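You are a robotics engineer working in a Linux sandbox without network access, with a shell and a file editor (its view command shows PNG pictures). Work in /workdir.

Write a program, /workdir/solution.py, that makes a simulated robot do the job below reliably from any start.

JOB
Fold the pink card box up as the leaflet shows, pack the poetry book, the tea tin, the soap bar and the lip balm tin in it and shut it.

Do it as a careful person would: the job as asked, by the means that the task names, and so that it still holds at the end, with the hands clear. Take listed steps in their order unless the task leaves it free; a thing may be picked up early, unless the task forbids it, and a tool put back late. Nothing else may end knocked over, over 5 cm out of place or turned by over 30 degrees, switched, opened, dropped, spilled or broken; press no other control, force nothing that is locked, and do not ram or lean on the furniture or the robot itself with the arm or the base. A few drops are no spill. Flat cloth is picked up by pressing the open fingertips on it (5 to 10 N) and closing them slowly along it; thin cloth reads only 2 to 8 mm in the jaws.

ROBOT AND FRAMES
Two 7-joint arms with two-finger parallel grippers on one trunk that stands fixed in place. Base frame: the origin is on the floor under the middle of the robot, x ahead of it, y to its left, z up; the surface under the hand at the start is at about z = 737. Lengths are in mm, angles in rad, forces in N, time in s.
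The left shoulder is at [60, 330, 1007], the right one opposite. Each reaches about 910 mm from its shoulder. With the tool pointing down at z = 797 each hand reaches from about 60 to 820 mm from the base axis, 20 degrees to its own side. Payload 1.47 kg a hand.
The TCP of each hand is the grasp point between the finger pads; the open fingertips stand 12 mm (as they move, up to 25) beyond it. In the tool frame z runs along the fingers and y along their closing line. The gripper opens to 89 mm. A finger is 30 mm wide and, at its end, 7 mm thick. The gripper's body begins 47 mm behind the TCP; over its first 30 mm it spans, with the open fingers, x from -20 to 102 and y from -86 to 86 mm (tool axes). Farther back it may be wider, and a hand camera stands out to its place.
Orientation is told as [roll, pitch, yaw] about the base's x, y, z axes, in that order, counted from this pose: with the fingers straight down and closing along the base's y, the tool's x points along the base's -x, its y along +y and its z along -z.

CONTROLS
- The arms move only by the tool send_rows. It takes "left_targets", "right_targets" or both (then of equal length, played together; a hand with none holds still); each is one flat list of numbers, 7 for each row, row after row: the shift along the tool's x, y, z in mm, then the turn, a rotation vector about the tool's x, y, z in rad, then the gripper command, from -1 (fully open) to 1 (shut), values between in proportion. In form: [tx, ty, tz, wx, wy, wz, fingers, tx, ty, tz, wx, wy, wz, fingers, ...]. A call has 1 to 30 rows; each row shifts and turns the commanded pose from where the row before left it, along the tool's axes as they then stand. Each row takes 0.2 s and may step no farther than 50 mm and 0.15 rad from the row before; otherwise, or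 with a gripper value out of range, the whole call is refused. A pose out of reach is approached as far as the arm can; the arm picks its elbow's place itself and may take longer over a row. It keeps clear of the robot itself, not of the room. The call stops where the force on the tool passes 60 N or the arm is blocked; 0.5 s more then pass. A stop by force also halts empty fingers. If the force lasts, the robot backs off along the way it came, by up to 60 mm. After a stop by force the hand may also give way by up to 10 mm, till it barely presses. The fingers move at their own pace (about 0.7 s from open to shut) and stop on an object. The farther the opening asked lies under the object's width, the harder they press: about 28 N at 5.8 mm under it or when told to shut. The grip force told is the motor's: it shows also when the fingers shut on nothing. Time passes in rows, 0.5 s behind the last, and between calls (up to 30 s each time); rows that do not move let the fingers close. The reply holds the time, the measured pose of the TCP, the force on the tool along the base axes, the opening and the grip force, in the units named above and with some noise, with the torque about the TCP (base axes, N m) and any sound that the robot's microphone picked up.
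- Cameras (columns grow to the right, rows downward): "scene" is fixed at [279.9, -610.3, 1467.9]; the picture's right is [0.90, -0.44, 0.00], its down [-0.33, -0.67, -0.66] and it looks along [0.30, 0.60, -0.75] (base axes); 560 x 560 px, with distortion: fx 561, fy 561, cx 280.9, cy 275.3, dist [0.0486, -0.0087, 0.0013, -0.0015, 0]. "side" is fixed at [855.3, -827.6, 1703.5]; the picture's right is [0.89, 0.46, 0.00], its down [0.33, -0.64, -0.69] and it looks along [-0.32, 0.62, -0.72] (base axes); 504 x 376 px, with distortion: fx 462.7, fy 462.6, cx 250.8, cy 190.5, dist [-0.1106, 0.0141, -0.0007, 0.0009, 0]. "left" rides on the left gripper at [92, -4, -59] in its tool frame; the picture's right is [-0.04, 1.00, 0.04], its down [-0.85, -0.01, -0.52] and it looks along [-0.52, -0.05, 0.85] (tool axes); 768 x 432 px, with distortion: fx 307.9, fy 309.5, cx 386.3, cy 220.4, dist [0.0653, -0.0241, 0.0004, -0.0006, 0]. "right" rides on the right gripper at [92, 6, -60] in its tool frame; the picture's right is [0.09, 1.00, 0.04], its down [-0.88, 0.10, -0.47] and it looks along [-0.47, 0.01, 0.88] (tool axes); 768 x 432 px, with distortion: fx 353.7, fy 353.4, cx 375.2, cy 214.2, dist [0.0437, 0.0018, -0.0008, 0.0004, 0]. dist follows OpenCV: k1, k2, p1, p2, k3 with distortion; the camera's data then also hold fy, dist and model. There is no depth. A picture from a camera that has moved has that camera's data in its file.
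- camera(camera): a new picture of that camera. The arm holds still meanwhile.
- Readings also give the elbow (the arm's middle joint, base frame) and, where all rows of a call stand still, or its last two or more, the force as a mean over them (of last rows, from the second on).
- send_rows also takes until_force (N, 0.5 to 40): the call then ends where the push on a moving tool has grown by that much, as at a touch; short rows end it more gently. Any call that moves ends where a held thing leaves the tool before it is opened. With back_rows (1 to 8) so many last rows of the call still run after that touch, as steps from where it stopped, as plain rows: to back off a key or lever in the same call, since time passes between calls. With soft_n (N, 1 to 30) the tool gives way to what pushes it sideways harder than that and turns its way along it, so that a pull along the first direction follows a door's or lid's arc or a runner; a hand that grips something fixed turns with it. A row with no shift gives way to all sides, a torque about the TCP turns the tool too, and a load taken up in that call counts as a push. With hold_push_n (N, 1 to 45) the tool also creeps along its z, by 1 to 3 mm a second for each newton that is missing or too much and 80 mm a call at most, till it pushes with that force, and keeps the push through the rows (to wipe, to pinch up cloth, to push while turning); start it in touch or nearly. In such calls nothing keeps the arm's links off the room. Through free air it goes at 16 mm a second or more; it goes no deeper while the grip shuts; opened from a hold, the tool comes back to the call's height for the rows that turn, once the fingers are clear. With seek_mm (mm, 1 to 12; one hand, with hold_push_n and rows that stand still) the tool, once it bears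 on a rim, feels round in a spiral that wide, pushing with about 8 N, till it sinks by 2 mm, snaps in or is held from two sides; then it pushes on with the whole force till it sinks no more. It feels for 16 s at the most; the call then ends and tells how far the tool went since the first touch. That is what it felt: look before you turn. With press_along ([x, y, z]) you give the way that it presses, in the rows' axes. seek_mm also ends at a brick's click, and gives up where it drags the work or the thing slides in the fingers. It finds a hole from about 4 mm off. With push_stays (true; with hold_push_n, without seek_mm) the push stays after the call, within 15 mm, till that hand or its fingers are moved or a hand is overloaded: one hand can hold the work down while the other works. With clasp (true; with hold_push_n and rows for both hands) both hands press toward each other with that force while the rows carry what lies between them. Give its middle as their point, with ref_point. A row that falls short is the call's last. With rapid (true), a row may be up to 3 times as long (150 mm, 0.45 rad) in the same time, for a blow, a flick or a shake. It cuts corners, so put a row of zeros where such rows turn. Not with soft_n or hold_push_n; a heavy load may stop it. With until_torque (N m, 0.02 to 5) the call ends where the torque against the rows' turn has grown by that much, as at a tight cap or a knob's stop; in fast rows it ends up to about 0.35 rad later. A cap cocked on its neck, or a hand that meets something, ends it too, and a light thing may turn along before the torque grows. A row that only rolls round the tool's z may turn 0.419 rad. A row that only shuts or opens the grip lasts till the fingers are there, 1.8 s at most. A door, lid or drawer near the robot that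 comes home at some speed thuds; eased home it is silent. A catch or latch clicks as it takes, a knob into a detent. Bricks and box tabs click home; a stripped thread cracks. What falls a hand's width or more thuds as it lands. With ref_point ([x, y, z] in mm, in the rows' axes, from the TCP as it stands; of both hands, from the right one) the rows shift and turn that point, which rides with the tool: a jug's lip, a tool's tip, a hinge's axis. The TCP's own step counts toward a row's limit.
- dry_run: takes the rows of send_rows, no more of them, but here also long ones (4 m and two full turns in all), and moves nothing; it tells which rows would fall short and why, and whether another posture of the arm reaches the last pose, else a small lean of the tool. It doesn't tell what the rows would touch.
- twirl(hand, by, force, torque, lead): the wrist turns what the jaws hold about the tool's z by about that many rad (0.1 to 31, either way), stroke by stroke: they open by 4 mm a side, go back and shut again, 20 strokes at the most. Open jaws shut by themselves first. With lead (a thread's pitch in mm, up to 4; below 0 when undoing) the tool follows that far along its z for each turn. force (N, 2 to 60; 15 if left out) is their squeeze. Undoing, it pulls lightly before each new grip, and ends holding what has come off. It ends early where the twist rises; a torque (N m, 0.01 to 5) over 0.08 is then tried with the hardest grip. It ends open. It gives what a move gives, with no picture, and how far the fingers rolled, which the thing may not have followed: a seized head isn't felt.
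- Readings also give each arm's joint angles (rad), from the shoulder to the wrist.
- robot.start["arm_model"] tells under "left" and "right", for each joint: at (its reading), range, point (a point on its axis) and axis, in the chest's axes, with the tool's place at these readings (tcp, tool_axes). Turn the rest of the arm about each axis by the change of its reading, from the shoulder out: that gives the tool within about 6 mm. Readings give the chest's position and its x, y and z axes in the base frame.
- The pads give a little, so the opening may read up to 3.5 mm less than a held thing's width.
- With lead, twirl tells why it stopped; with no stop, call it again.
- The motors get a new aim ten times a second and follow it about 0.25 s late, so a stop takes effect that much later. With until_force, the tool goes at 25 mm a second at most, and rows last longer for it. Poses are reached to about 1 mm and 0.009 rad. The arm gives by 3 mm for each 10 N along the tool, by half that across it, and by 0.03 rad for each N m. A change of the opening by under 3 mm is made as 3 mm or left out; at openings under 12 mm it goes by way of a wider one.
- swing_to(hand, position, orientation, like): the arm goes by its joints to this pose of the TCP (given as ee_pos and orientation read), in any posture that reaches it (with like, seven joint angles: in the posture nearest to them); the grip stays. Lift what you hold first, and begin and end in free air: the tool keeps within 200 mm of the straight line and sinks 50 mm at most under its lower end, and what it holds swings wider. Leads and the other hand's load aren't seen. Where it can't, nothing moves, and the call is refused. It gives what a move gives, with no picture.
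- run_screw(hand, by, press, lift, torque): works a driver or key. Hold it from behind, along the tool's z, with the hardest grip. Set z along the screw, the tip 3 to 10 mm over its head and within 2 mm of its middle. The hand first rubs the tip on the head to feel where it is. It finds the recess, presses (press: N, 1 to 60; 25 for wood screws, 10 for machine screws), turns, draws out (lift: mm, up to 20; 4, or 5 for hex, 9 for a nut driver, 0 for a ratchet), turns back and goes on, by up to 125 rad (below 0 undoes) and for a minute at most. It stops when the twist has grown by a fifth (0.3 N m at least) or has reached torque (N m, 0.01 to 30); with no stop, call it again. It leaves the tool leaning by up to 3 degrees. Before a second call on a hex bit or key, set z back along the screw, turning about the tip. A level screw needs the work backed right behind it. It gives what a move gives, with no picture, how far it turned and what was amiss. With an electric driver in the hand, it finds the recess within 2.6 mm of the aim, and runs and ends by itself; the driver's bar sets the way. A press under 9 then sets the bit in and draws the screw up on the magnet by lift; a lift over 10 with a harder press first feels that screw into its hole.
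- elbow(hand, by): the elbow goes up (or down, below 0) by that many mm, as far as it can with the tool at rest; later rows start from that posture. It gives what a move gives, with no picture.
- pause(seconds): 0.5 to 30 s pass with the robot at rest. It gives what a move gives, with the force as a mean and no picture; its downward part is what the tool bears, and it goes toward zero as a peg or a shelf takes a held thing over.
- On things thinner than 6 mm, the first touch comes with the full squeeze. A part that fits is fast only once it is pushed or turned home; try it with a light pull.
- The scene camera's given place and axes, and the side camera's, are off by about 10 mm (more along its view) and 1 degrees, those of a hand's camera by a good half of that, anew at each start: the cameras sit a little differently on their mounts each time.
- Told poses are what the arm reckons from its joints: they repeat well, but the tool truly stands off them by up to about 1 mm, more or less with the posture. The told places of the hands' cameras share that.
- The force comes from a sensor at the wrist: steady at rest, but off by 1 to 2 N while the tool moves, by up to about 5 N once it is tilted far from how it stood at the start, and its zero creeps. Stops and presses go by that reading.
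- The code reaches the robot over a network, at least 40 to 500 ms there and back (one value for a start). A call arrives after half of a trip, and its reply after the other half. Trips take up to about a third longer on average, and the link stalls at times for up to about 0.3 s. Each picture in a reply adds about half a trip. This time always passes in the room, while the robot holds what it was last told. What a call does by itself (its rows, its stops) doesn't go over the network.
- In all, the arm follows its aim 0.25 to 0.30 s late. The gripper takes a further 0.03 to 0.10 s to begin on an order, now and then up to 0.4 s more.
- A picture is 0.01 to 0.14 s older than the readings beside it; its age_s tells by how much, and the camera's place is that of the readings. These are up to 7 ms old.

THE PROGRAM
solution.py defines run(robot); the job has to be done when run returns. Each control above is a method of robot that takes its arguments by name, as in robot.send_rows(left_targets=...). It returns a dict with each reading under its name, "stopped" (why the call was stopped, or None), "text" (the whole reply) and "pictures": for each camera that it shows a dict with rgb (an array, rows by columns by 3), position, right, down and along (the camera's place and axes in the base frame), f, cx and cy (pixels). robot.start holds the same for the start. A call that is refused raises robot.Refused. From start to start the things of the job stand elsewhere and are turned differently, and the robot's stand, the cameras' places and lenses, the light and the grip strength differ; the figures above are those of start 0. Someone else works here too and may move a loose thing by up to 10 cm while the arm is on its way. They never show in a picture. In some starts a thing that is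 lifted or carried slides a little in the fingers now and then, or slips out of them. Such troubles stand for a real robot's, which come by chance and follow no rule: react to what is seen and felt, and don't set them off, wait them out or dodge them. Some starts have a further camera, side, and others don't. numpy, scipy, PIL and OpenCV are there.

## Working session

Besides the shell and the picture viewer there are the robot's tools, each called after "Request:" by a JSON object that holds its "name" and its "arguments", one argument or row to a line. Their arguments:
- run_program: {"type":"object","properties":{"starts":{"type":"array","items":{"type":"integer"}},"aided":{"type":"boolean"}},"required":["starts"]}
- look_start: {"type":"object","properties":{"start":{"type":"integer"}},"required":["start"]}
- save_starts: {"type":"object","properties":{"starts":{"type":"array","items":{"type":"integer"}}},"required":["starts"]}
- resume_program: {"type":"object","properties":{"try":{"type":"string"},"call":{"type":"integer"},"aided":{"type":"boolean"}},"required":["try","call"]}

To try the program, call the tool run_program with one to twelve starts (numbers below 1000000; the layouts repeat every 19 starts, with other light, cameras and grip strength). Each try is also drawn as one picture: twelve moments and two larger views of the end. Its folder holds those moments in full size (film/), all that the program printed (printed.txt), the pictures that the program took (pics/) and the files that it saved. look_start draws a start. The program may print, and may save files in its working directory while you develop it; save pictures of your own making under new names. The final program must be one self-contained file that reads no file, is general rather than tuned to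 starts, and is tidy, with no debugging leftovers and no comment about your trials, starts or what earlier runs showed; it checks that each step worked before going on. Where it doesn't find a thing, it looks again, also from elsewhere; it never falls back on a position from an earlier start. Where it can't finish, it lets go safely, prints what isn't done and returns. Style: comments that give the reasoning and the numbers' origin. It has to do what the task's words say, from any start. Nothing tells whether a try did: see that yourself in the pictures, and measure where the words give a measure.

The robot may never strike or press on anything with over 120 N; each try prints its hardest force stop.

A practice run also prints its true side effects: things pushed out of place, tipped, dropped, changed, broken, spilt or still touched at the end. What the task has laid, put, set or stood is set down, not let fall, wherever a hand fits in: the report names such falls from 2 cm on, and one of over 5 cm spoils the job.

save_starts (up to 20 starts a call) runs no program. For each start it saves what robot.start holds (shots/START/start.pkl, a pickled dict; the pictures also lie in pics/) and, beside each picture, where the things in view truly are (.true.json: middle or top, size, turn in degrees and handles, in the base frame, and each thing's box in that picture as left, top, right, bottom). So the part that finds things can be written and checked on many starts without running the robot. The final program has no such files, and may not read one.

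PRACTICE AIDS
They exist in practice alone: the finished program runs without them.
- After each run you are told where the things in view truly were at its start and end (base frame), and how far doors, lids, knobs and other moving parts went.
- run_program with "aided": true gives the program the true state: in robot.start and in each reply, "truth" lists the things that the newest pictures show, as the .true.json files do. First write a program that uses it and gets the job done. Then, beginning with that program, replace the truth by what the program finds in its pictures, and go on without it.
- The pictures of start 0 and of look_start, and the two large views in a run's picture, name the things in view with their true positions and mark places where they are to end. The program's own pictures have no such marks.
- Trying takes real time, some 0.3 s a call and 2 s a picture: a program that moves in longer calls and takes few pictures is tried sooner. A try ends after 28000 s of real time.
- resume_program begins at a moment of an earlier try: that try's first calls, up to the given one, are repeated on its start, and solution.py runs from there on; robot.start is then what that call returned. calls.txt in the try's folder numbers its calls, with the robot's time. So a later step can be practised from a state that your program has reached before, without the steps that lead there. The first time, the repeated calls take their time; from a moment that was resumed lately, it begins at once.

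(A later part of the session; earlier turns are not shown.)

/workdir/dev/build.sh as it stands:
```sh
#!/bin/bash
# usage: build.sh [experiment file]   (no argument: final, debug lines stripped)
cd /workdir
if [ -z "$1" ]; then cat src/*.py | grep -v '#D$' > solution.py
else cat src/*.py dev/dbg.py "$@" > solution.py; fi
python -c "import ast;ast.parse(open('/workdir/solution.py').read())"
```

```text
truly, parts that move: pink card box left side turns from 90 (shut) to 0 (open) degrees: 0 at the start, 0 to 154.1 on the way, 90.6 at the end; pink card box left front ear turns from 90 (shut) to 0 (open) degrees: -0 at the start, -57.3 to 154.4 on the way, 89.6 at the end; pink card box left back ear turns from 90 (shut) to 0 (open) degrees: 0 at the start, -57.2 to 151.6 on the way, 89.4 at the end; pink card box right back ear turns from 90 (shut) to 0 (open) degrees: 0 at the start, -52.1 to 154.6 on the way, 89.4 at the end; pink card box right front ear turns from 90 (shut) to 0 (open) degrees: -0 at the start, -52.1 to 153.8 on the way, 89.6 at the end; pink card box inner wall turns from 90 (shut) to 0 (open) degrees: -0 at the start, -0.9 to 108.6 on the way, 84.3 at the end; pink card box wall top turns from 90 (shut) to 0 (open) degrees: -0 at the start, -1.2 to 98.6 on the way, 94.8 at the end; pink card box front wall turns from 90 (shut) to 0 (open) degrees: -0 at the start, -0.1 to 90.6 on the way, 89.4 at the end
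The box is folded, packed and shut.

start 2006: the program ran to its end; ended at 879 s after 414 calls; force stops 0; side effects: none; picture: runs/065_start2006/film.png
truly, at the start (base frame, mm): pink card box middle [459.0, 39.0, 740.0], turned -91.0 degrees; poetry book middle [505.0, -176.0, 747.0], turned 66.0 degrees; pink card box inside top [460.0, 39.0, 741.0], turned -91.0 degrees; tea tin middle [407.0, 315.0, 747.0], turned 174.0 degrees; soap bar middle [350.0, -180.0, 747.0], turned -43.0 degrees; lip balm tin middle [560.0, 272.0, 747.0], turned 173.0 degrees; pink card box right lid wing middle [605.0, -82.0, 740.0], turned to 0.0 degrees (shut 90.0, open 0.0); pink card box right back ear middle [531.0, -91.0, 740.0], turned to 0.0 degrees (shut 90.0, open 0.0); pink card box right side middle [456.0, -89.0, 740.0], turned to 0.0 degrees (shut 90.0, open 0.0); pink card box left side middle [461.0, 167.0, 740.0], turned to 0.0 degrees (shut 90.0, open 0.0); pink card box left front ear middle [384.0, 168.0, 740.0], turned to -0.0 degrees (shut 90.0, open 0.0); lamp stem middle [592.0, -433.0, 802.0], turned -95.0 degrees; pink card box left back ear middle [536.0, 165.0, 740.0], turned to 0.0 degrees (shut 90.0, open 0.0); pink card box lid middle [605.0, 36.0, 740.0], turned to -0.0 degrees (shut 90.0, open 0.0); pink card box lid flap middle [671.0, 34.0, 740.0], turned to 0.0 degrees (shut 90.0, open 0.0); battery middle [544.0, -429.0, 757.0], turned -95.0 degrees
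truly, at the end (base frame, mm): pink card box middle [418.0, 50.0, 740.0], turned -86.0 degrees; poetry book middle [426.0, 28.0, 750.0], turned 94.0 degrees; pink card box inside top [420.0, 50.0, 741.0], turned -86.0 degrees; tea tin middle [423.0, 74.0, 750.0], turned 94.0 degrees; soap bar middle [416.0, 117.0, 750.0], turned 94.0 degrees; lip balm tin middle [427.0, -16.0, 750.0], turned 90.0 degrees; pink card box right lid wing middle [430.0, -51.0, 767.0], turned to 92.2 degrees (shut 90.0, open 0.0); pink card box left lid wing middle [416.0, 152.0, 767.0], turned to 93.4 degrees (shut 90.0, open 0.0); pink card box right side middle [425.0, -56.0, 761.0], turned to 90.1 degrees (shut 90.0, open 0.0); pink card box left side middle [411.0, 157.0, 761.0], turned to 89.9 degrees (shut 90.0, open 0.0); pink card box right back ear middle [474.0, -28.0, 761.0], turned to 89.3 degrees (shut 90.0, open 0.0); pink card box left back ear middle [463.0, 136.0, 761.0], turned to 89.3 degrees (shut 90.0, open 0.0); pink card box right front ear middle [372.0, -32.0, 761.0], turned to 89.5 degrees (shut 90.0, open 0.0); pink card box left front ear middle [362.0, 126.0, 761.0], turned to 89.5 degrees (shut 90.0, open 0.0); pink card box lid middle [425.0, 51.0, 783.0], turned to 93.0 degrees (shut 90.0, open 0.0); pink card box wall top middle [367.0, 47.0, 783.0], turned to 93.2 degrees (shut 90.0, open 0.0)
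truly, parts that move: pink card box right lid wing turns from 90 (shut) to 0 (open) degrees: 0 at the start, 0 to 157 on the way, 92.2 at the end; pink card box right back ear turns from 90 (shut) to 0 (open) degrees: 0 at the start, -51.3 to 152.3 on the way, 89.3 at the end; pink card box right side turns from 90 (shut) to 0 (open) degrees: 0 at the start, 0 to 152.4 on the way, 90.1 at the end; pink card box left side turns from 90 (shut) to 0 (open) degrees: 0 at the start, 0 to 154.2 on the way, 89.9 at the end; pink card box left front ear turns from 90 (shut) to 0 (open) degrees: -0 at the start, -57.8 to 155.7 on the way, 89.5 at the end; pink card box left back ear turns from 90 (shut) to 0 (open) degrees: 0 at the start, -57.8 to 153.8 on the way, 89.3 at the end; pink card box lid turns from 90 (shut) to 0 (open) degrees: -0 at the start, -0 to 93 on the way, 93 at the end; pink card box lid flap turns from 90 (shut) to 0 (open) degrees: 0 at the start, 0 to 113.8 on the way, 86.4 at the end
The box is folded, packed and shut.

start 2007: the program ran to its end; ended at 1100 s after 475 calls; force stops 0; side effects: none; picture: runs/065_start2007/film.png
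truly, at the start (base frame, mm): pink card box middle [559.0, 35.0, 736.0], turned -40.0 degrees; poetry book middle [379.0, 172.0, 742.0], turned 151.0 degrees; pink card box inside top [560.0, 37.0, 737.0], turned -40.0 degrees; tea tin middle [723.0, -121.0, 744.0], turned -178.0 degrees; soap bar middle [447.0, 230.0, 744.0], turned 116.0 degrees; lip balm tin middle [809.0, -106.0, 743.0], turned -137.0 degrees; pink card box inner wall middle [478.0, -60.0, 736.0], turned to -0.0 degrees (shut 90.0, open 0.0); pink card box wall top middle [494.0, -42.0, 736.0], turned to -0.0 degrees (shut 90.0, open 0.0); pink card box front wall middle [510.0, -23.0, 736.0], turned to -0.0 degrees (shut 90.0, open 0.0); pink card box left back ear middle [509.0, 175.0, 736.0], turned to 0.0 degrees (shut 90.0, open 0.0); pink card box right front ear middle [606.0, -107.0, 736.0], turned to -0.0 degrees (shut 90.0, open 0.0); pink card box left side middle [461.0, 118.0, 736.0], turned to 0.0 degrees (shut 90.0, open 0.0); pink card box left lid wing middle [565.0, 225.0, 736.0], turned to 0.0 degrees (shut 90.0, open 0.0); pink card box left front ear middle [411.0, 58.0, 736.0], turned to -0.0 degrees (shut 90.0, open 0.0); pink card box right side middle [657.0, -47.0, 736.0], turned to 0.0 degrees (shut 90.0, open 0.0); pink card box back wall middle [607.0, 93.0, 736.0], turned to -0.0 degrees (shut 90.0, open 0.0)
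truly, at the end (base frame, mm): pink card box middle [430.0, 77.0, 736.0], turned -82.0 degrees; poetry book middle [438.0, 55.0, 745.0], turned 98.0 degrees; pink card box inside top [432.0, 77.0, 737.0], turned -82.0 degrees; tea tin middle [433.0, 101.0, 747.0], turned -81.0 degrees; soap bar middle [424.0, 143.0, 747.0], turned -81.0 degrees; lip balm tin middle [445.0, 8.0, 746.0], turned -58.0 degrees; pink card box right lid wing middle [450.0, -23.0, 763.0], turned to 92.0 degrees (shut 90.0, open 0.0); pink card box left lid wing middle [420.0, 178.0, 763.0], turned to 91.6 degrees (shut 90.0, open 0.0); pink card box right side middle [446.0, -29.0, 757.0], turned to 90.1 degrees (shut 90.0, open 0.0); pink card box left side middle [415.0, 182.0, 757.0], turned to 90.6 degrees (shut 90.0, open 0.0); pink card box left back ear middle [469.0, 165.0, 757.0], turned to 89.4 degrees (shut 90.0, open 0.0); pink card box right back ear middle [493.0, 3.0, 757.0], turned to 89.3 degrees (shut 90.0, open 0.0); pink card box right front ear middle [391.0, -9.0, 757.0], turned to 89.5 degrees (shut 90.0, open 0.0); pink card box left front ear middle [368.0, 147.0, 757.0], turned to 89.6 degrees (shut 90.0, open 0.0); pink card box lid middle [437.0, 78.0, 779.0], turned to 93.0 degrees (shut 90.0, open 0.0); pink card box back wall middle [485.0, 85.0, 757.0], turned to 87.0 degrees (shut 90.0, open 0.0)
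truly, parts that move: pink card box inner wall turns from 90 (shut) to 0 (open) degrees: -0 at the start, -0 to 109.2 on the way, 84.8 at the end; pink card box wall top turns from 90 (shut) to 0 (open) degrees: -0 at the start, -0 to 98.6 on the way, 94.3 at the end; pink card box front wall turns from 90 (shut) to 0 (open) degrees: -0 at the start, -0 to 90.7 on the way, 89.3 at the end; pink card box left back ear turns from 90 (shut) to 0 (open) degrees: 0 at the start, -55.4 to 151 on the way, 89.4 at the end; pink card box right front ear turns from 90 (shut) to 0 (open) degrees: -0 at the start, -51.8 to 152.8 on the way, 89.5 at the end; pink card box left side turns from 90 (shut) to 0 (open) degrees: 0 at the start, 0 to 153.5 on the way, 90.6 at the end; pink card box left lid wing turns from 90 (shut) to 0 (open) degrees: 0 at the start, 0 to 155.4 on the way, 91.6 at the end; pink card box left front ear turns from 90 (shut) to 0 (open) degrees: -0 at the start, -55.4 to 153.3 on the way, 89.6 at the end
The box is folded, packed and shut.

start 2008: the program ran to its end; ended at 963 s after 463 calls; force stops 0; side effects: none; picture: runs/065_start2008/film.png
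truly, at the start (base frame, mm): pink card box middle [549.0, -23.0, 748.0], turned -60.0 degrees; poetry book middle [538.0, 226.0, 755.0], turned -14.0 degrees; pink card box inside top [551.0, -22.0, 750.0], turned -60.0 degrees; tea tin middle [629.0, 256.0, 756.0], turned 122.0 degrees; soap bar middle [538.0, -250.0, 755.0], turned -36.0 degrees; lip balm tin middle [666.0, -191.0, 755.0], turned 126.0 degrees; pink card box right front ear middle [546.0, -173.0, 748.0], turned to -0.0 degrees (shut 90.0, open 0.0); pink card box right side middle [613.0, -134.0, 748.0], turned to 0.0 degrees (shut 90.0, open 0.0); pink card box inner wall middle [441.0, -85.0, 748.0], turned to -0.0 degrees (shut 90.0, open 0.0); pink card box wall top middle [462.0, -73.0, 748.0], turned to -0.0 degrees (shut 90.0, open 0.0); pink card box front wall middle [484.0, -61.0, 748.0], turned to -0.0 degrees (shut 90.0, open 0.0); pink card box right back ear middle [678.0, -96.0, 748.0], turned to 0.0 degrees (shut 90.0, open 0.0); lamp stem middle [670.0, -404.0, 808.0], turned -30.0 degrees; pink card box left side middle [485.0, 88.0, 748.0], turned to 0.0 degrees (shut 90.0, open 0.0); battery middle [647.0, -443.0, 765.0], turned -30.0 degrees; pink card box left front ear middle [418.0, 49.0, 748.0], turned to -0.0 degrees (shut 90.0, open 0.0)
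truly, at the end (base frame, mm): pink card box middle [402.0, 33.0, 748.0], turned -85.0 degrees; poetry book middle [410.0, 10.0, 758.0], turned -85.0 degrees; pink card box inside top [404.0, 33.0, 750.0], turned -85.0 degrees; tea tin middle [407.0, 54.0, 759.0], turned 95.0 degrees; soap bar middle [403.0, 99.0, 758.0], turned 95.0 degrees; lip balm tin middle [410.0, -37.0, 758.0], turned -151.0 degrees; pink card box right lid wing middle [416.0, -68.0, 776.0], turned to 91.8 degrees (shut 90.0, open 0.0); pink card box left lid wing middle [398.0, 134.0, 776.0], turned to 93.1 degrees (shut 90.0, open 0.0); pink card box right side middle [411.0, -74.0, 770.0], turned to 89.6 degrees (shut 90.0, open 0.0); pink card box left side middle [393.0, 139.0, 770.0], turned to 90.0 degrees (shut 90.0, open 0.0); pink card box right back ear middle [460.0, -45.0, 770.0], turned to 89.3 degrees (shut 90.0, open 0.0); pink card box left back ear middle [446.0, 119.0, 770.0], turned to 89.3 degrees (shut 90.0, open 0.0); pink card box left front ear middle [344.0, 107.0, 770.0], turned to 89.5 degrees (shut 90.0, open 0.0); pink card box lid middle [409.0, 33.0, 791.0], turned to 93.2 degrees (shut 90.0, open 0.0); pink card box back wall middle [457.0, 38.0, 770.0], turned to 87.1 degrees (shut 90.0, open 0.0); pink card box wall top middle [351.0, 28.0, 791.0], turned to 93.7 degrees (shut 90.0, open 0.0)
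truly, parts that move: pink card box right front ear turns from 90 (shut) to 0 (open) degrees: -0 at the start, -43.4 to 152.7 on the way, 89.5 at the end; pink card box right side turns from 90 (shut) to 0 (open) degrees: 0 at the start, 0 to 150.2 on the way, 89.6 at the end; pink card box inner wall turns from 90 (shut) to 0 (open) degrees: -0 at the start, -1 to 109 on the way, 85.4 at the end; pink card box wall top turns from 90 (shut) to 0 (open) degrees: -0 at the start, -1.7 to 97.4 on the way, 93.7 at the end; pink card box front wall turns from 90 (shut) to 0 (open) degrees: -0 at the start, -0.1 to 90.7 on the way, 89.4 at the end; pink card box right back ear turns from 90 (shut) to 0 (open) degrees: 0 at the start, -43.3 to 150.6 on the way, 89.3 at the end; pink card box left side turns from 90 (shut) to 0 (open) degrees: 0 at the start, 0 to 150.6 on the way, 90 at the end; pink card box left front ear turns from 90 (shut) to 0 (open) degrees: -0 at the start, -44.8 to 154.3 on the way, 89.5 at the end
The box is folded, packed and shut.

start 2009: the program ran to its end; ended at 969 s after 408 calls; force stops 0; side effects: none; picture: runs/065_start2009/film.png
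truly, at the start (base frame, mm): pink card box middle [434.0, 17.0, 733.0], turned -95.0 degrees; poetry book middle [488.0, -271.0, 740.0], turned -93.0 degrees; pink card box inside top [435.0, 17.0, 735.0], turned -95.0 degrees; tea tin middle [659.0, 208.0, 740.0], turned 95.0 degrees; soap bar middle [429.0, 266.0, 740.0], turned -145.0 degrees; lip balm tin middle [322.0, -209.0, 740.0], turned -20.0 degrees; pink card box right lid wing middle [571.0, -113.0, 733.0], turned to 0.0 degrees (shut 90.0, open 0.0); pink card box right back ear middle [497.0, -117.0, 733.0], turned to 0.0 degrees (shut 90.0, open 0.0); pink card box right side middle [422.0, -110.0, 733.0], turned to 0.0 degrees (shut 90.0, open 0.0); small bulb middle [466.0, -440.0, 756.0], turned -142.0 degrees; pink card box left side middle [445.0, 145.0, 733.0], turned to 0.0 degrees (shut 90.0, open 0.0); pink card box left front ear middle [368.0, 152.0, 733.0], turned to -0.0 degrees (shut 90.0, open 0.0); leaflet middle [818.0, -78.0, 864.0], turned -95.0 degrees; battery middle [493.0, -475.0, 749.0], turned -142.0 degrees; pink card box left back ear middle [520.0, 138.0, 733.0], turned to 0.0 degrees (shut 90.0, open 0.0); pink card box lid middle [579.0, 4.0, 733.0], turned to -0.0 degrees (shut 90.0, open 0.0)
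truly, at the end (base frame, mm): pink card box middle [406.0, 26.0, 733.0], turned -89.0 degrees; poetry book middle [411.0, 2.0, 743.0], turned -89.0 degrees; pink card box inside top [407.0, 26.0, 735.0], turned -89.0 degrees; tea tin middle [409.0, 51.0, 743.0], turned 91.0 degrees; soap bar middle [408.0, 93.0, 743.0], turned 91.0 degrees; lip balm tin middle [410.0, -43.0, 743.0], turned 45.0 degrees; pink card box right lid wing middle [412.0, -75.0, 762.0], turned to 92.8 degrees (shut 90.0, open 0.0); pink card box left lid wing middle [408.0, 128.0, 762.0], turned to 91.4 degrees (shut 90.0, open 0.0); pink card box right side middle [408.0, -80.0, 755.0], turned to 90.5 degrees (shut 90.0, open 0.0); pink card box left side middle [404.0, 132.0, 755.0], turned to 90.0 degrees (shut 90.0, open 0.0); pink card box left back ear middle [455.0, 109.0, 755.0], turned to 89.3 degrees (shut 90.0, open 0.0); pink card box right back ear middle [458.0, -55.0, 754.0], turned to 89.4 degrees (shut 90.0, open 0.0); pink card box right front ear middle [356.0, -54.0, 754.0], turned to 89.6 degrees (shut 90.0, open 0.0); pink card box left front ear middle [353.0, 104.0, 755.0], turned to 89.5 degrees (shut 90.0, open 0.0); pink card box lid middle [413.0, 26.0, 777.0], turned to 91.9 degrees (shut 90.0, open 0.0); pink card box back wall middle [461.0, 27.0, 755.0], turned to 86.9 degrees (shut 90.0, open 0.0)
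truly, parts that move: pink card box right lid wing turns from 90 (shut) to 0 (open) degrees: 0 at the start, 0 to 157.2 on the way, 92.8 at the end; pink card box right back ear turns from 90 (shut) to 0 (open) degrees: 0 at the start, -50.2 to 152.9 on the way, 89.4 at the end; pink card box right side turns from 90 (shut) to 0 (open) degrees: 0 at the start, 0 to 152.1 on the way, 90.5 at the end; pink card box left side turns from 90 (shut) to 0 (open) degrees: 0 at the start, 0 to 153.4 on the way, 90 at the end; pink card box left front ear turns from 90 (shut) to 0 (open) degrees: -0 at the start, -54.9 to 155 on the way, 89.5 at the end; pink card box left back ear turns from 90 (shut) to 0 (open) degrees: 0 at the start, -54.8 to 152.1 on the way, 89.3 at the end; pink card box lid turns from 90 (shut) to 0 (open) degrees: -0 at the start, -0 to 91.9 on the way, 91.9 at the end; pink card box right front ear turns from 90 (shut) to 0 (open) degrees: -0 at the start, -50.2 to 153.1 on the way, 89.6 at the end
The box is folded, packed and shut.
```

View /workdir/runs/065_start2001/film.png

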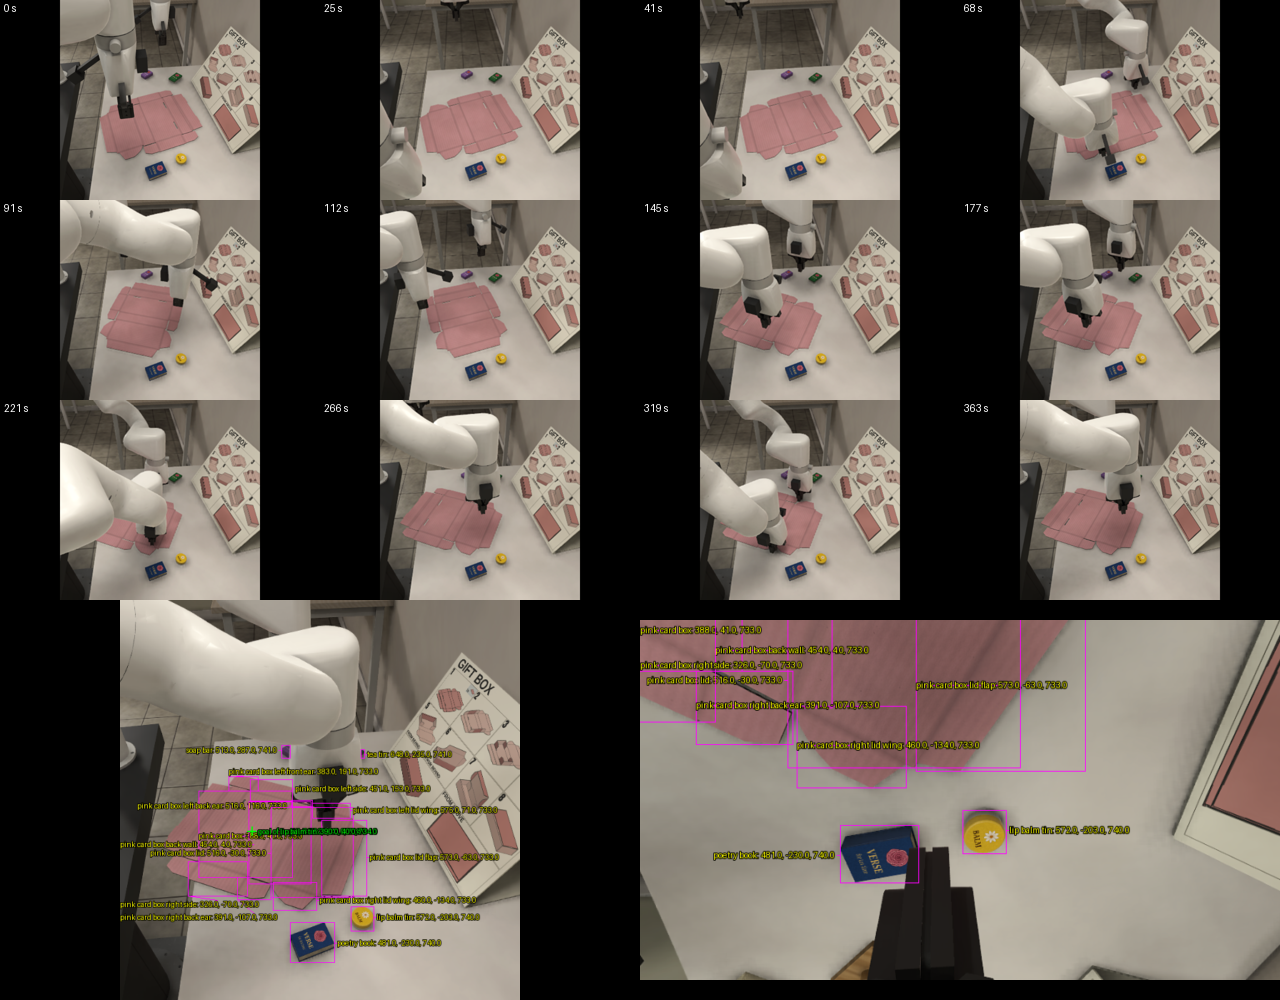

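```bash
cd /workdir && cp solution.py dev/solution_065.py; ls runs/065_start2001 runs/065_start2001/pics | head -90; cut -c1-200 runs/065_start2001/calls.txt | sed -n 1,200p | tail -130
```

```text
runs/065_start2001:
calls.txt
film
film.png
pics
printed.txt
solution.py

runs/065_start2001/pics:
000_left.json
000_left.png
000_right.json
000_right.png
000_scene.json
000_scene.png
000_side.json
000_side.png
002_left.json
002_left.png
003_right.json
003_right.png
006_left.json
006_left.png
007_right.json
007_right.png
011_left.json
011_left.png
012_right.json
012_right.png
031_left.json
031_left.png
032_right.json
032_right.png
047_left.json
047_left.png
048_right.json
048_right.png
051_left.json
051_left.png
052_right.json
052_right.png
061_left.json
061_left.png
062_right.json
062_right.png
065_left.json
065_left.png
066_right.json
066_right.png
082_left.json
082_left.png
083_right.json
083_right.png
086_left.json
086_left.png
087_right.json
087_right.png
101_left.json
101_left.png
102_right.json
102_right.png
105_left.json
105_left.png
106_right.json
106_right.png
115_left.json
115_left.png
116_right.json
116_right.png
121_left.json
121_left.png
122_right.json
122_right.png
133_left.json
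133_left.png
134_right.json
134_right.png
137_left.json
137_left.png
138_right.json
138_right.png
149_left.json
149_left.png
150_right.json
150_right.png
157_left.json
157_left.png
158_right.json
158_right.png
172_left.json
38 90.8 s send_rows
39 90.9 s camera
40 91.2 s camera
41 93.2 s send_rows
42 94.4 s pause
43 97.9 s send_rows
44 104.6 s send_rows
45 105.8 s send_rows
46 107.7 s send_rows
47 107.8 s camera
48 108.1 s camera
49 111.7 s send_rows
50 111.8 s camera
51 112.1 s camera
52 114.3 s send_rows
53 115.4 s pause
54 116.5 s send_rows
55 117.7 s pause
56 121.3 s send_rows
57 128.0 s send_rows
58 134.7 s send_rows
59 135.8 s send_rows
60 137.0 s send_rows
61 138.7 s send_rows
62 139.8 s pause
63 140.9 s send_rows
64 141.1 s camera
65 141.3 s camera
66 144.8 s send_rows
67 144.9 s camera
68 145.2 s camera
69 147.4 s send_rows
70 148.5 s pause
71 149.6 s send_rows
72 150.7 s pause
73 154.4 s send_rows
74 161.1 s send_rows
75 167.2 s send_rows
76 168.4 s send_rows
77 170.1 s send_rows
78 171.3 s pause
79 172.3 s send_rows
80 172.5 s camera
81 172.8 s camera
82 177.1 s send_rows
83 177.2 s camera
84 177.5 s camera
85 179.7 s send_rows
86 180.8 s pause
87 184.5 s send_rows
88 191.2 s send_rows
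89 197.1 s send_rows
90 198.4 s send_rows
91 200.0 s send_rows
92 200.2 s camera
93 200.5 s camera
94 204.9 s send_rows
95 206.1 s pause
96 207.2 s send_rows
97 207.3 s camera
98 207.6 s camera
99 209.7 s send_rows
100 210.9 s pause
101 214.6 s send_rows
102 221.3 s send_rows
103 227.2 s send_rows
104 228.5 s send_rows
105 230.2 s send_rows
106 231.3 s pause
107 232.4 s send_rows
108 232.6 s camera
109 232.8 s camera
110 236.8 s send_rows
111 236.9 s camera
112 237.2 s camera
113 239.3 s send_rows
114 240.4 s pause
115 244.1 s send_rows
116 250.8 s send_rows
117 256.7 s send_rows
118 258.0 s send_rows
119 259.6 s send_rows
120 260.8 s pause
121 261.9 s send_rows
122 262.0 s camera
123 262.3 s camera
124 265.7 s send_rows
125 269.8 s send_rows
126 271.0 s elbow
127 275.5 s swing_to
128 279.1 s send_rows
129 279.2 s camera
130 279.5 s camera
131 281.7 s send_rows
132 282.9 s pause
133 283.9 s send_rows
134 285.1 s pause
135 288.8 s send_rows
136 295.4 s send_rows
137 301.3 s send_rows
138 302.6 s send_rows
139 304.3 s send_rows
140 305.4 s pause
141 306.5 s send_rows
142 306.7 s camera
143 306.9 s camera
144 311.6 s send_rows
145 311.7 s camera
146 312.0 s camera
147 314.3 s send_rows
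148 315.4 s pause
149 319.1 s send_rows
150 325.8 s send_rows
151 331.7 s send_rows
152 333.0 s send_rows
153 334.6 s send_rows
154 334.8 s camera
155 335.1 s camera
156 339.5 s send_rows
157 339.7 s camera
158 339.9 s camera
159 342.1 s send_rows
160 343.2 s pause
161 346.9 s send_rows
162 353.6 s send_rows
163 359.4 s send_rows
164 360.7 s send_rows
165 362.4 s send_rows
166 362.5 s camera
167 362.8 s camera
```

```bash
cd /workdir && cat dev/dbg.py; cat dev/none.py; cat dev/resume.py; ls dev; cat > dev/layonly.py <<'EOF'


def steps(lead):
    return []
EOF
dev/build.sh dev/layonly.py
```

```text
import pickle
np.set_printoptions(precision=1,suppress=True,linewidth=200)
class Dbg:
    def __init__(s): s.f=open('log.txt','w'); s.n=0; s.T={}; s.all={}; s.t=0
    def log(s,*a): print(*a,file=s.f,flush=True)
    def note(s,r):
        s.T={t['name'].replace('pink card box ',''):t for t in r.get('truth',[])}; s.all.update(s.T); s.t=r.get('time',s.t)
    def wrap(s,robot):
        d=s
        class W:
            start=robot.start; Refused=robot.Refused
            def __getattr__(w,name):
                def f(**k):
                    r=getattr(robot,name)(**k); d.n+=1; d.note(r)
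                    if name not in('camera','dry_run'):
                        ex=[l for l in r['text'].split('\n') if not l.startswith(('left_','right_','time','chest','left joints','right joints','stops so far'))]
                        if ex and 'changed by as much' not in ex[0]: d.log(f'  [{d.n}] TEXT',' | '.join(ex)[:260])
                    return r
                return f
        s.note(robot.start); s.r=W(); return s.r
    def frame(s,z=None):
        t=s.all['pink card box']; a=t['yaw']
        if 'left side' in s.T and 'right side' in s.T:
            a=bearing(np.subtract(s.T['right side']['pivot'],s.T['left side']['pivot']))
        c=np.array(t['centre'][:2]); v=unit(a+90)
        if t['tilt']>10: c=c-v*54.2*(1-cosd(t['tilt']))
        return Frame([*c,z if z else t['foot_top_z'][0]],a)
    def show(s,job,tag,*hs):
        o=f'[{s.n}] {tag}'; b=job.box; A=job.arms
        for h in hs: o+=f" {h[0]} tip{b.local(A.tip(h))} F{A.force(h)@b.axes} w{A.reply[h+'_width']}"
        o+=' '+' '.join(f"{''.join(x[0] for x in n.split()).upper()}={t['now']:.0f}" for n,t in sorted(s.T.items()) if 'now' in t and abs(t['now'])>2.5 and abs(t['now']-getattr(s,'prev',{}).get(n,0))>1.5)
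        s.prev={**getattr(s,'prev',{}),**{n:t['now'] for n,t in s.T.items() if 'now' in t and abs(t['now']-getattr(s,'prev',{}).get(n,0))>1.5}}
        if 'pink card box' in s.T:
            t=s.T['pink card box']; o+=f" box{b.local(t['centre'])} {t['yaw']:.0f} {t['tilt']}"
        s.log(' '.join(o.split()))
    def elbow(s,A,h,aside):
        s.log(f"  [{s.n}] elbow {h} {(A.reply[h+'_elbow']-SHOULDER[h])[:2]@aside:.0f} z{A.reply[h+'_elbow'][2]:.0f} j{np.array(A.reply[h+'_joint angles'])} {s.t:.1f}")
    def state(s):
        s.log('STATE',' '.join(f"{''.join(x[0] for x in n.split()).upper()}={t['now']:.0f}" for n,t in sorted(s.all.items()) if 'now' in t))
    def pic(s,c,name=None):
        r=s.r.camera(camera=c)
        if name:
            pickle.dump(r,open(name+'.pkl','wb')); cv2.imwrite(name+'.png',r['pictures'][c]['rgb'][...,::-1])
        return r
    def keep(s,bench,views,**k):
        s.k=getattr(s,'k',0)+1
        pickle.dump(dict(pics=[v.picture for v in views],cams=[vars(v.camera) for v in views],box=vars(bench.box),bends=bench.bends,truth=dict(s.all),now=list(s.T),**k),open(f'v{s.k:02d}.pkl','wb')); return f'v{s.k:02d}'
    def seen(s,bench,views,share,box=None,bends=None):
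        tag='seen' if box is None else 'POOR'; box=box or bench.box; bends=bench.bends if bends is None else bends
        o=f'[{s.n}] {tag} {s.keep(bench,views)} {share:.2f}'
        if 'pink card box' in s.all:
            t=s.frame(box.origin[2]); o+=f' err{t.local(box.origin)[:2]} {wrap(box.yaw-t.yaw):.1f}'
            for n,a in bends.items():
                k={'flap':'lid flap','left wing':'left lid wing','right wing':'right lid wing'}.get(n,n); tilt=s.all['pink card box']['tilt']
                true=tilt if n=='tray' else s.all.get(k,{'now':999})['now']-(tilt if n=='back wall' else 0)
                if abs(a-true)>5: o+=f' {n}={a:.0f}/{true:.0f}'
        else:
            o+=f' {box.origin[:2]} {box.yaw:.1f} '+' '.join(f"{''.join(x[0] for x in n.split()).upper()}={a:.0f}" for n,a in bends.items() if abs(a-getattr(s,'pb',{}).get(n,0))>4); s.pb=bends
        s.log(' '.join(o.split()))
    def gift(s,bench,views,name,g,h=0):
        if isinstance(g,str): g=find_gift(views,name,bench.table.origin[2]+h)
        o=f'[{s.n}] gift {name} h{h} {s.keep(bench,views,name=name,h=h)} '
        if g: o+=f"{bench.box.local([*g.middle,0])[:2]} {wrap(g.yaw-bench.box.yaw-90,180):.0f} {g.size}"
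        if name in s.all: t=s.all[name]; o+=f" true{bench.box.local(t['centre'])} {wrap(t['yaw']-bench.box.yaw,180):.0f} {t['size'][1::-1]} {t['tilt']}"
        s.log(' '.join(o.split()))
    def mark(s,bench,what):
        s.log(f'== [{s.n}] {s.t:.0f}s {what}')
        pickle.dump(dict(cams={h:vars(c) for h,c in bench.cameras.items()},box=vars(bench.box),bends=bench.bends,gifts={n:tuple(g) for n,g in bench.gifts.items()},top=np.packbits(bench.top),clutter=np.packbits(bench.clutter),pins={h:(tuple(p),f) for h,(p,f) in bench.pins.items()},aim={h:tuple(p) for h,p in bench.arms.aim.items()},model=bench.arms.model,what=what,taken=bench.taken,bias=bench.arms.bias,lead=getattr(s,'lead',None)),open(f'm{s.n}.pkl','wb'))
dbg=Dbg()
dbg.model={'left': {'at': [1.59663, -0.67265, -1.14162, 2.12703, -0.61505, 1.37706, -2.45009], 'range': [[-3.05433, 3.05433], [-2.02458, 2.05949], [-3.05433, 3.05433], [-0.05236, 3.15905], [-3.05433, 3.05433], [-1.65806, 3.10669], [-3.05433, 3.05433]], 'point': [[60.0, 330.0, 0.0], [60.0, 330.0, 0.0], [64.7, 512.5, 229.2], [112.0, 494.2, 242.8], [408.9, 306.8, 238.8], [408.9, 306.8, 238.8], [467.5, 258.4, 141.8]], 'axis': [[0.0, 0.0, -1.0], [0.9997, -0.0257, 0.0], [-0.016, -0.6229, -0.7821], [0.4343, 0.7002, -0.5666], [-0.7564, 0.6251, 0.1928], [0.637, 0.7709, -0.0006], [0.0005, 0.0003, 1.0]], 'slides': [False, False, False, False, False, False, False], 'tcp': [467.4, 258.3, -8.0], 'tool_axes': [[-1.0, -0.001, 0.0005], [-0.001, 1.0, -0.0003], [-0.0005, -0.0003, -1.0]]}, 'right': {'at': [1.76592, -0.62797, -1.33204, 2.06787, -0.63338, 1.30551, -2.46371], 'range': [[-3.05433, 3.05433], [-2.02458, 2.05949], [-3.05433, 3.05433], [-0.05236, 3.15905], [-3.05433, 3.05433], [-1.65806, 3.10669], [-3.05433, 3.05433]], 'point': [[60.0, -330.0, 0.0], [60.0, -330.0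, 0.0], [93.4, -498.9, 237.1], [141.5, -479.1, 244.4], [440.3, -297.1, 214.3], [440.3, -297.1, 214.3], [499.3, -249.5, 117.2]], 'axis': [[0.0, 0.0, 1.0], [-0.981, -0.1939, 0.0], [0.1139, -0.5763, 0.8092], [-0.3845, 0.7255, 0.5708], [0.7509, 0.6055, -0.2638], [-0.6278, 0.7784, 0.0], [-0.0013, -0.0011, -1.0]], 'slides': [False, False, False, False, False, False, False], 'tcp': [499.1, -249.6, -32.6], 'tool_axes': [[-1.0, -0.0007, 0.0013], [-0.0007, 1.0, -0.0011], [-0.0013, -0.0011, -1.0]]}}


def restore(robot):
    import base64,zlib
    m=pickle.loads(zlib.decompress(base64.b64decode("eJzt3X14FNW9B/BdNy9QA2v1KZdW2g1VeWmrFrjlUuRyVlAHiKIthaJVwybZsNElGzabQqQ460MBXxYu6liLbVW01T4+trVqBS2y4/V6rVeggGIftb1MW71IQcjltkglzXZedmZ35/x+Z84xiaW9c/6AZPc7Zz5z5nd2N5OZSbbqrmeeDphtpTIuV9UcW9KpmF8l460ZpfhYZ0bJjWjvWtLRfV5jcyodP29JVzLTFkunY91Krq4xHW9OtXdm0l3NGeVOJVdtJpVcbXuLFblTaQisVmYGm5S1ypeVcQ3BhlNWK4mhueqWTHdH3FjklNZ/Vm652Xo2lAtOU+bOnTunoDfzn4ZARmm6ZeaQQM/p07KN33lW0b/NVcfT6VRaSQxJnGr0nhhm912jf3O63uOUUo+JEVB/n//GjKe2vfv73vzDN58W2X9VtXrPt88Zp+49Mxra/S+zV/z0dbL+sbrrrjy+LT/pgpamju2vEGO9XbnqdNvihDk0iWp67caWfcywTp8/LfB/Z2wzlkl8AlaO1g33fOH43m/eWhUd+8CGoZMeOCM65vsnZv+l9iPqSxPnbJn/0Mv5q/514dAxD+4h0gO/OJzPPJc3DV25UFNqubl3alI6p60dGIeQtYaRzzdeE1vU2x39TU9uRdVtX4q+lruCbEmtjZqjGOqOLVMk9Ss/OvuG9GPrc1Wx5fFOqK+G0Bqzt1mPzbx96L1Rlax8eHLD488eIYFiK36ft58vPpx1/V9sPfZYNsXbW6yCG2oUXH1nW0tcSdTkajqbY8lYWq+NxOiZQzYeU6UFty2IKmt0T264mWxNp9oz9XE9k5hlZMx+1fnFzDAz0xRrvh6NfMTcj8U1ms/33v703Z9V7OfD1vPu9Yxqfm/75U5ouBVirUjfysVtrRlrK4d0pmIdehwq3FOsHXaaMVyzZ309qv+/6OJbW1VjqKToooW/Mp5hLla/+fbLjcWyNcNnmPt3rT4LM/FYfQaskLIlF81uvNFc8p2vLotaK5yweHjUa4WBsVsuM0L1l990ob3CUztS8Uy6u74plbqevdLoc1XfNJa+/4dKZ3GlF169Y5HXStVJ1842rQcmOyutS7YZw5pc4r2p9cr8rLG4tn9jrDi280YlA15r1Y4snGEspv5ulj22+jTMpDrotV3WOd96DeqaUP6q9g3oVW1G5/yA3/zmN7/5zW9++4duYZU/W+DPhgWyRCBb4M+GBLJhgazMnw0W+LO1AtmIQFbmzxpc3mytQDYikJX5syaXM1srkCUC2QJ/NiSQDQtkiUC2wJ8NCWTDAlkikC3wZ0MC2YhAVubPBgv82Vonm/XMRgSyMn+2xPXO1gpkIwLZErcgwPXMhgWyRCBb4M+GyqJ9AlyvLBHIlnN7+ble2XJu4Tg/1ytb4M9WcAs9zGxEICvzZ4MV0YLGytYKZCu57JcSmT/r4jKzLi5zGkcEsjJ/1s1lTbewQJYIZN1RxnQLCWQpLmO6UVxG1h1lZCkuY7pRXEaW4jKyVBSfbu56ZGUjdFbDsjJ/lqpHRhbgotMN4KJZgItlIS423SAuloW42BSCuEiWrkc8S9djAZ1uRCALEuAszIWnG8hFsiAXmUJgFM7CXDgLc+HpBnPBLFiPSBasxwI83SICWZk/i3Gh6YZxoSzGhaYbxgWyKBfIolxguqFcIItG6SxSjwVouiH1CGYJmqWnG86lsjiXzuJcerrhXLok8Si1ixlcasgGiYvXI83F65HmRgS4ss8dRC6D4OYy6pF6aWDUIzXVCJ6l3lUYBNXnQlyZn8uqRzfXnz4DyXV3y+CK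1KObMEDvPiJvltSUYHDdBAaX2mkMLkVgcFV+Lv2xBe+WqhsGlyJE8CxFkPkJjHrU3FlGPVIEnEt/eMO5FIHBzfJzaQLOpX+kwbkUAefSdYNzaQJBsyqVFSDg9Uj/cIlPH5qAc6kozqUJOFcT4NIElAv8mC9AwLlZKhsRIMhYlq6bAfnJEjiIgnKBAwIoV+XnAgSUCxwXQbk0AefSUZQLENB61Ogs4Seg9QjUDVqPAAHlZvm50EEyrFugblAuQMC40PE/jAsdy8IIKj8XIkSQLHRIT+YnoPUIdItNH4iAcTUBLhDFuFDdDMRBxSw/FyKIHAPF6hEiEDgKHroWIGD1qPJzQQLCBY9GCxAwLtQtwgUJCFcT4EJRpB7B3wtEBAgynM0CUaQeQQLCBX8tgHAhAsIF6wbhggSEq/Jz4V/8wFywbhAuSEDqESQQfgJSjxoURaYP2G3/f6UFEhBulp8r8hs4+BfIMBckiPzCEK5HmBABsyqYlfkJcD3CdQNzYQLMBaMwFybAXE2ACxNALnKiBMiFCXA9ZsEsWI8IgUBZ5NwHAQLIRX4vDnIRAshV+bkIAeQiZ5aAXIQAcuEoyEUIYD1qcDYiQJCBKFI34PRBCP09/wM7zQjiInXT39NVsLOtIC525hDEVfm5GAGqR+ykKMJPAOsRiULTByNAXE2Ai0QhLlY3EBcjQNwsPxc9Qw7oFqsbiIsRInQUPVFQ5idA9agiWWD6oASAi57PB3AxAsTFugW4KAHgagJcLApw0boBuCiB0NkslhUgAPWIniwJTB+UQHPxc1wFCABX5efiBJorcioqSgC4aLciZ87KVFbDokA9ot3S9YifFBzhJwDcLD8XJ9Bc/BR8mosSaC5eNzQXJ9BclZ/LOEOc4uJ1Q3NxAs3FCRSXcT0GxdUEuHi3FJdx7jvFxQk0N8ufZV0Z486yrh5xvzQwCO6N87jop6Jn9sUulWHVI1u2P7yuOwqUvU56XPNjtiAvwWxWlitqvQ3wEMwW9rg0p6KFeAl+85vf/OY3v/nNb37zm9/85je/+c1vxWbe/bi2OdmVycSBm/Fat3DdZN2e1fsgl9PsAzFZjmyY+/COc3yd69iKzzWazzWbzzWazzWbzzWazzWbzzWamysXPJvNZVxv6TSbG+HIZvkJH4TLk9UEss7oekcdLuv6+WJzuIwLgO3mcIl39oNwg30yNzeoeWYdLsf4Zvmz5VPNK3tcIKsJZG1unXfW4fZ6Z21uiCNrcyMcWZsr93hmbW7QXAE7W3plyHpmHW6f9/hWcNlZZ3SthZhZmxvs9d7HNjeoemfLatcr636bYGXdbxM8XGfn8XNZWTeXlXVzWW8XLi7z7SLLn+3XXTMYWTc3MIyfO0AX3dOfGXAvxRW5R8CHf4E+zSVc3BAfd0pxADi44RNacR8swgmaPUya98cckxu8z/xCZkf7nJ3qMX0drmyeMOT1scHkGh32eH9sMLm11kIe0RJX8/yU43D1FXBz+zi5YWsFXFwiwC1UctcyuKFK7nFkFkNcLeLB7Slxs7IHV3O4vUgFOaOrY+zeepBdki3tCae3LGFwgyam1nkM7tbiWkUWsR9DdonmvHKUuBqLawxZOTcCRvvsGayPbokrg1mLa/jUEpd56WOtOS0dLrJpWXv+9JRx4U3rc14Us2VcwuDqT/aVXhnYXF16vPRCprFq15BqpU1jj26wcCzgZHvZ17YG+5yi0NfAql29Ra3/6ozHsDfMbMDVwvo4M7nl7b6BuBRXg7K83GJt8HEDPtfn+twPnfueF7fsdbdcA3JLbxM95RqQW3qbKB88mOt0drx88GCu05nmyS11VvEuAHKdbK831xmGHm9u6YORJzcQJH1Fgic3EJgWuN7qyZNr9a3HAt5cW90T8OaWGvHmOq0s6nU4uvxTidfh6PJPJT73b8mV+bnl9ejFLa9HL27E5w4il/BzK36u8OCWj4IHt+It1oNb8eOKB7d8cD24FVvmwS0fMA9u5Q9ibG5Ft2xu5WcSNjdSkWVzK6JsruujDpNbsR/YXFe3TG7lgDG57h+IWdzKAWNy3Z8NWVyXlsWlfnxncF1a5mcGd7cMrrtbFtcdZXCpD8gDc8kofbwD51JbxuBSUZw7SFdGA0dyUC7h5wLdoly6W5QrcuMIoFuMK3K3D6BbjDtYt2iR+bkiN7UBD9QhXIiAcEECwu33bYA+XC44YggXIiBckIBwwRFDuOCI/b/jitzICyQgXJAAc+FDPjAXHDGf63O9uESACxJgbr9v23fyciMCXJmf2//7MvafS/i5fjEMJvdkKAbZ5/pcu4HdevxugoML/9a//1yZn3syjO4gcUVGl/Bz+3/DY5gLEvp/i2i4HmEuPGL95sIjJnJHa5gbEeDKPvfk4ML1CHPheoS5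ZHC4gzW6gzTV/s5eGfp/r/v+1G7QNMlc3IjxAGftFvARc3PNyz0QgpsbNq6JQE6EcXPDKkqguHU4ARxd5imb5S2LnqPs5gbCWf6/2UGy/H95HD/vmOIGC/x/5aS2gBFobrgPO1mc5hLs3FlgdOVCHslS3MG6EGHgz+y3mgAX3zSai28azY0IcOXB4Q7MXxWkuYSfi28azcU3jebie4LmRgS46KYBL2ToptFckb9WiO61fv6pwAH5O300F51rg/WXDQGuzM/90P8QI8BFszSXbn/nF42zms81ms81m881ms81m881ms81m881ms81m881ms81m881ms81m881ms812z8w17w9a1VHW3unslJJnEPdn7UhpH8z+paZI8f++BfSka4V0UcWHx0ZeHZK9LmHb9hwUdvNUaMDYKmG0BpzuVnbn/xk/cTVh8k1px8cvfK1J8i/v55aNeJbe/Ijems278n8B7l6TvOI3LWH87/f2TJ0dtNu8vCPjl7y/Jxd+e2Tz5r/h9wr+UfvmPuYfPW7eWM9DYG1SsOn1iiduVCsbYkOHpcI4eIrd58+Z/yQ7uj6eTc9uumni6PxLcntGyes8xRf/usL6taPV/Mjx698on3bEXJi84OxwkWbto4qfj/dep48vbtj1ZT9ua0PHf34CpL81rRfvZx7R9v00NagObA9jpg1qvNid/x8Vd2K6M82Xjrs7C9Oit63uWHTT3691tPY9tShe4/FD5MvvzFVUnY8Tv604J5TR6ReyW+54Lrt7a89T/6z7jObx687nP/ok9+d2Et2keZT1//TvKt35xee+OTSX6b35Pe/cPQ7PU2lUe3KVS9JtcSTxpjmqpLx1oz51SmxjHKNMk4i2t2/nfiza49K+X23LVw/+d+GSPnt047+8q5XD0jR4KHsi1O3KlL+md6doxae8zWJHBv79uivJr4nqTXN0wsfv2JSPFedjrUvjhtdGb2pQ1IX3T7+5g1StPhF3Hw0MHFB4bmP7ZOige69bz24amwcz+Yf2Xk4PO2Jt6Xo0Iu3Bh9sP5+VfX9t26HPvRXXH30jO7t1RSOS1ZUdqbb2jK2MzrVmiBTN3G99Yc+ZOMfT6txJZpOiyw8Wv+gYvVFv91hPn28vvfzs7XrbIUWXPtRqNKvzzjeLCy2NFnPppJnjenr5vOLTqUuLnSeettYdz1XFlrd12ttok0tf5HvKNoLs23wg/Oe0JJGDL98xdfyLN1RuI3nj0vNXrZhzlpTfWTXyzszW66T8oQljDix/tc96+tWpJ27cULhbIofP1YadufTreonc+Oc3P73rbWu/vPu9x88dvqBKInuNZf7yR4m8+MiOe1e9NcZaeu/qnlTbRYv1pc/6onrw3fel/Ccm/+7gqJnnWksXv5GI84Utj+dqOpNtLXFzK2+xWjwXyjR3KMjozCoumRuaSaWSjbHlcWeE7PEorRBhuHPWRrgXKo1vXJ9y6bbFCXOiJX5jDVj94XWn/elMiTzx5NwrXjg4QSK77CHsHTPs4ibtfimvrJv6P6vfXCaRPx56ZMsPdn5NUqvWXzJ7Q/K/4ol9J/f8Srzjnlkqe2YhT3/lSrOW9ac/bxf/haWZFW1cVFy6OCX0p0PmDreevqG499WrssWll9aXde7x9I1fKq77Cnt6txafjif+F51UpHxS5V/Z8YUfLuyerhf2khdem7LmStekevypH69ckNRnw7cba44pl2QkcmR/8raZd91kLf3b4orJH95/9PV3ps+QyJ3Px86Izv2BtfSB93a+PmLtZ/VX7G37vk/efknK73pg0neHb9OKSy88remyPUf1pd9af+vS/9Zn7Gc4yzXxftlsSvQio3GB9UU80UfNn0t6atZteeZF1/yxH/0A86crV7Usob9B5Ua0ppIt9ZlEvL41nWrP1C+LJZP1XR1KrjoTuz7erug70yqkXFVTW6yz+LlhVmL0zCGBDcYWvESUNfpbrP5GbT14v/lg3nywy3g7jLUoiVDXeX8FI/L8UQ==")))
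    dbg.model=m['model']; dbg.lead=m['lead']; b=Bench(robot)
    for h,c in m['cams'].items(): b.cameras[h]=Camera.__new__(Camera); b.cameras[h].__dict__.update(c)
    b.box=Frame(m['box']['origin'],m['box']['yaw']); b.table=Frame([0,0,b.box.origin[2]],0); b.bends=m['bends']; b.arms.bias=m.get('bias',b.arms.bias); b.arms.clicked=m['bends'].get('inner wall',0)>80; b.taken=m['taken']
    b.gifts={n:Gift(*g) for n,g in m['gifts'].items()}
    b.top,b.clutter=(np.unpackbits(m[k])[:GRID[...,0].size].reshape(GRID.shape[:2])>0 for k in('top','clutter'))
    b.pins={h:(Pose(*p),f) for h,(p,f) in m['pins'].items()}; b.arms.aim={h:Pose(*p) for h,p in m['aim'].items()}
    return b,m
def run(robot):
    bench,m=restore(dbg.wrap(robot)); on=False; only=['front wall up', 'roll']
    try:
        for what,step,*a in steps(m['lead']):
            on=on or what==m['what']
            if on and (not only or any(w in what for w in only)):
                dbg.mark(bench,what); step(bench,*a)
    except Unfinished as e: print('Not done:',e)
    dbg.state()
40_fold_v1.py
build.sh
dbg.py
e1.py
e2.py
e3.py
e4.py
e5.py
e_spring.py
ed.py
last.sh
leaf0.png
lib0.py
mkresume.py
none.py
off.py
p1.py
prise.py
resume.py
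scenes0.png
scenes1.png
scenes2.png
solution_065.py
steps.py
sum.py
t_cal.py
t_follow.py
t_gifts.py
t_map.py
t_plan.py
t_tint.py
t_view.py
util.py
v041
v1.png
v2.png
```

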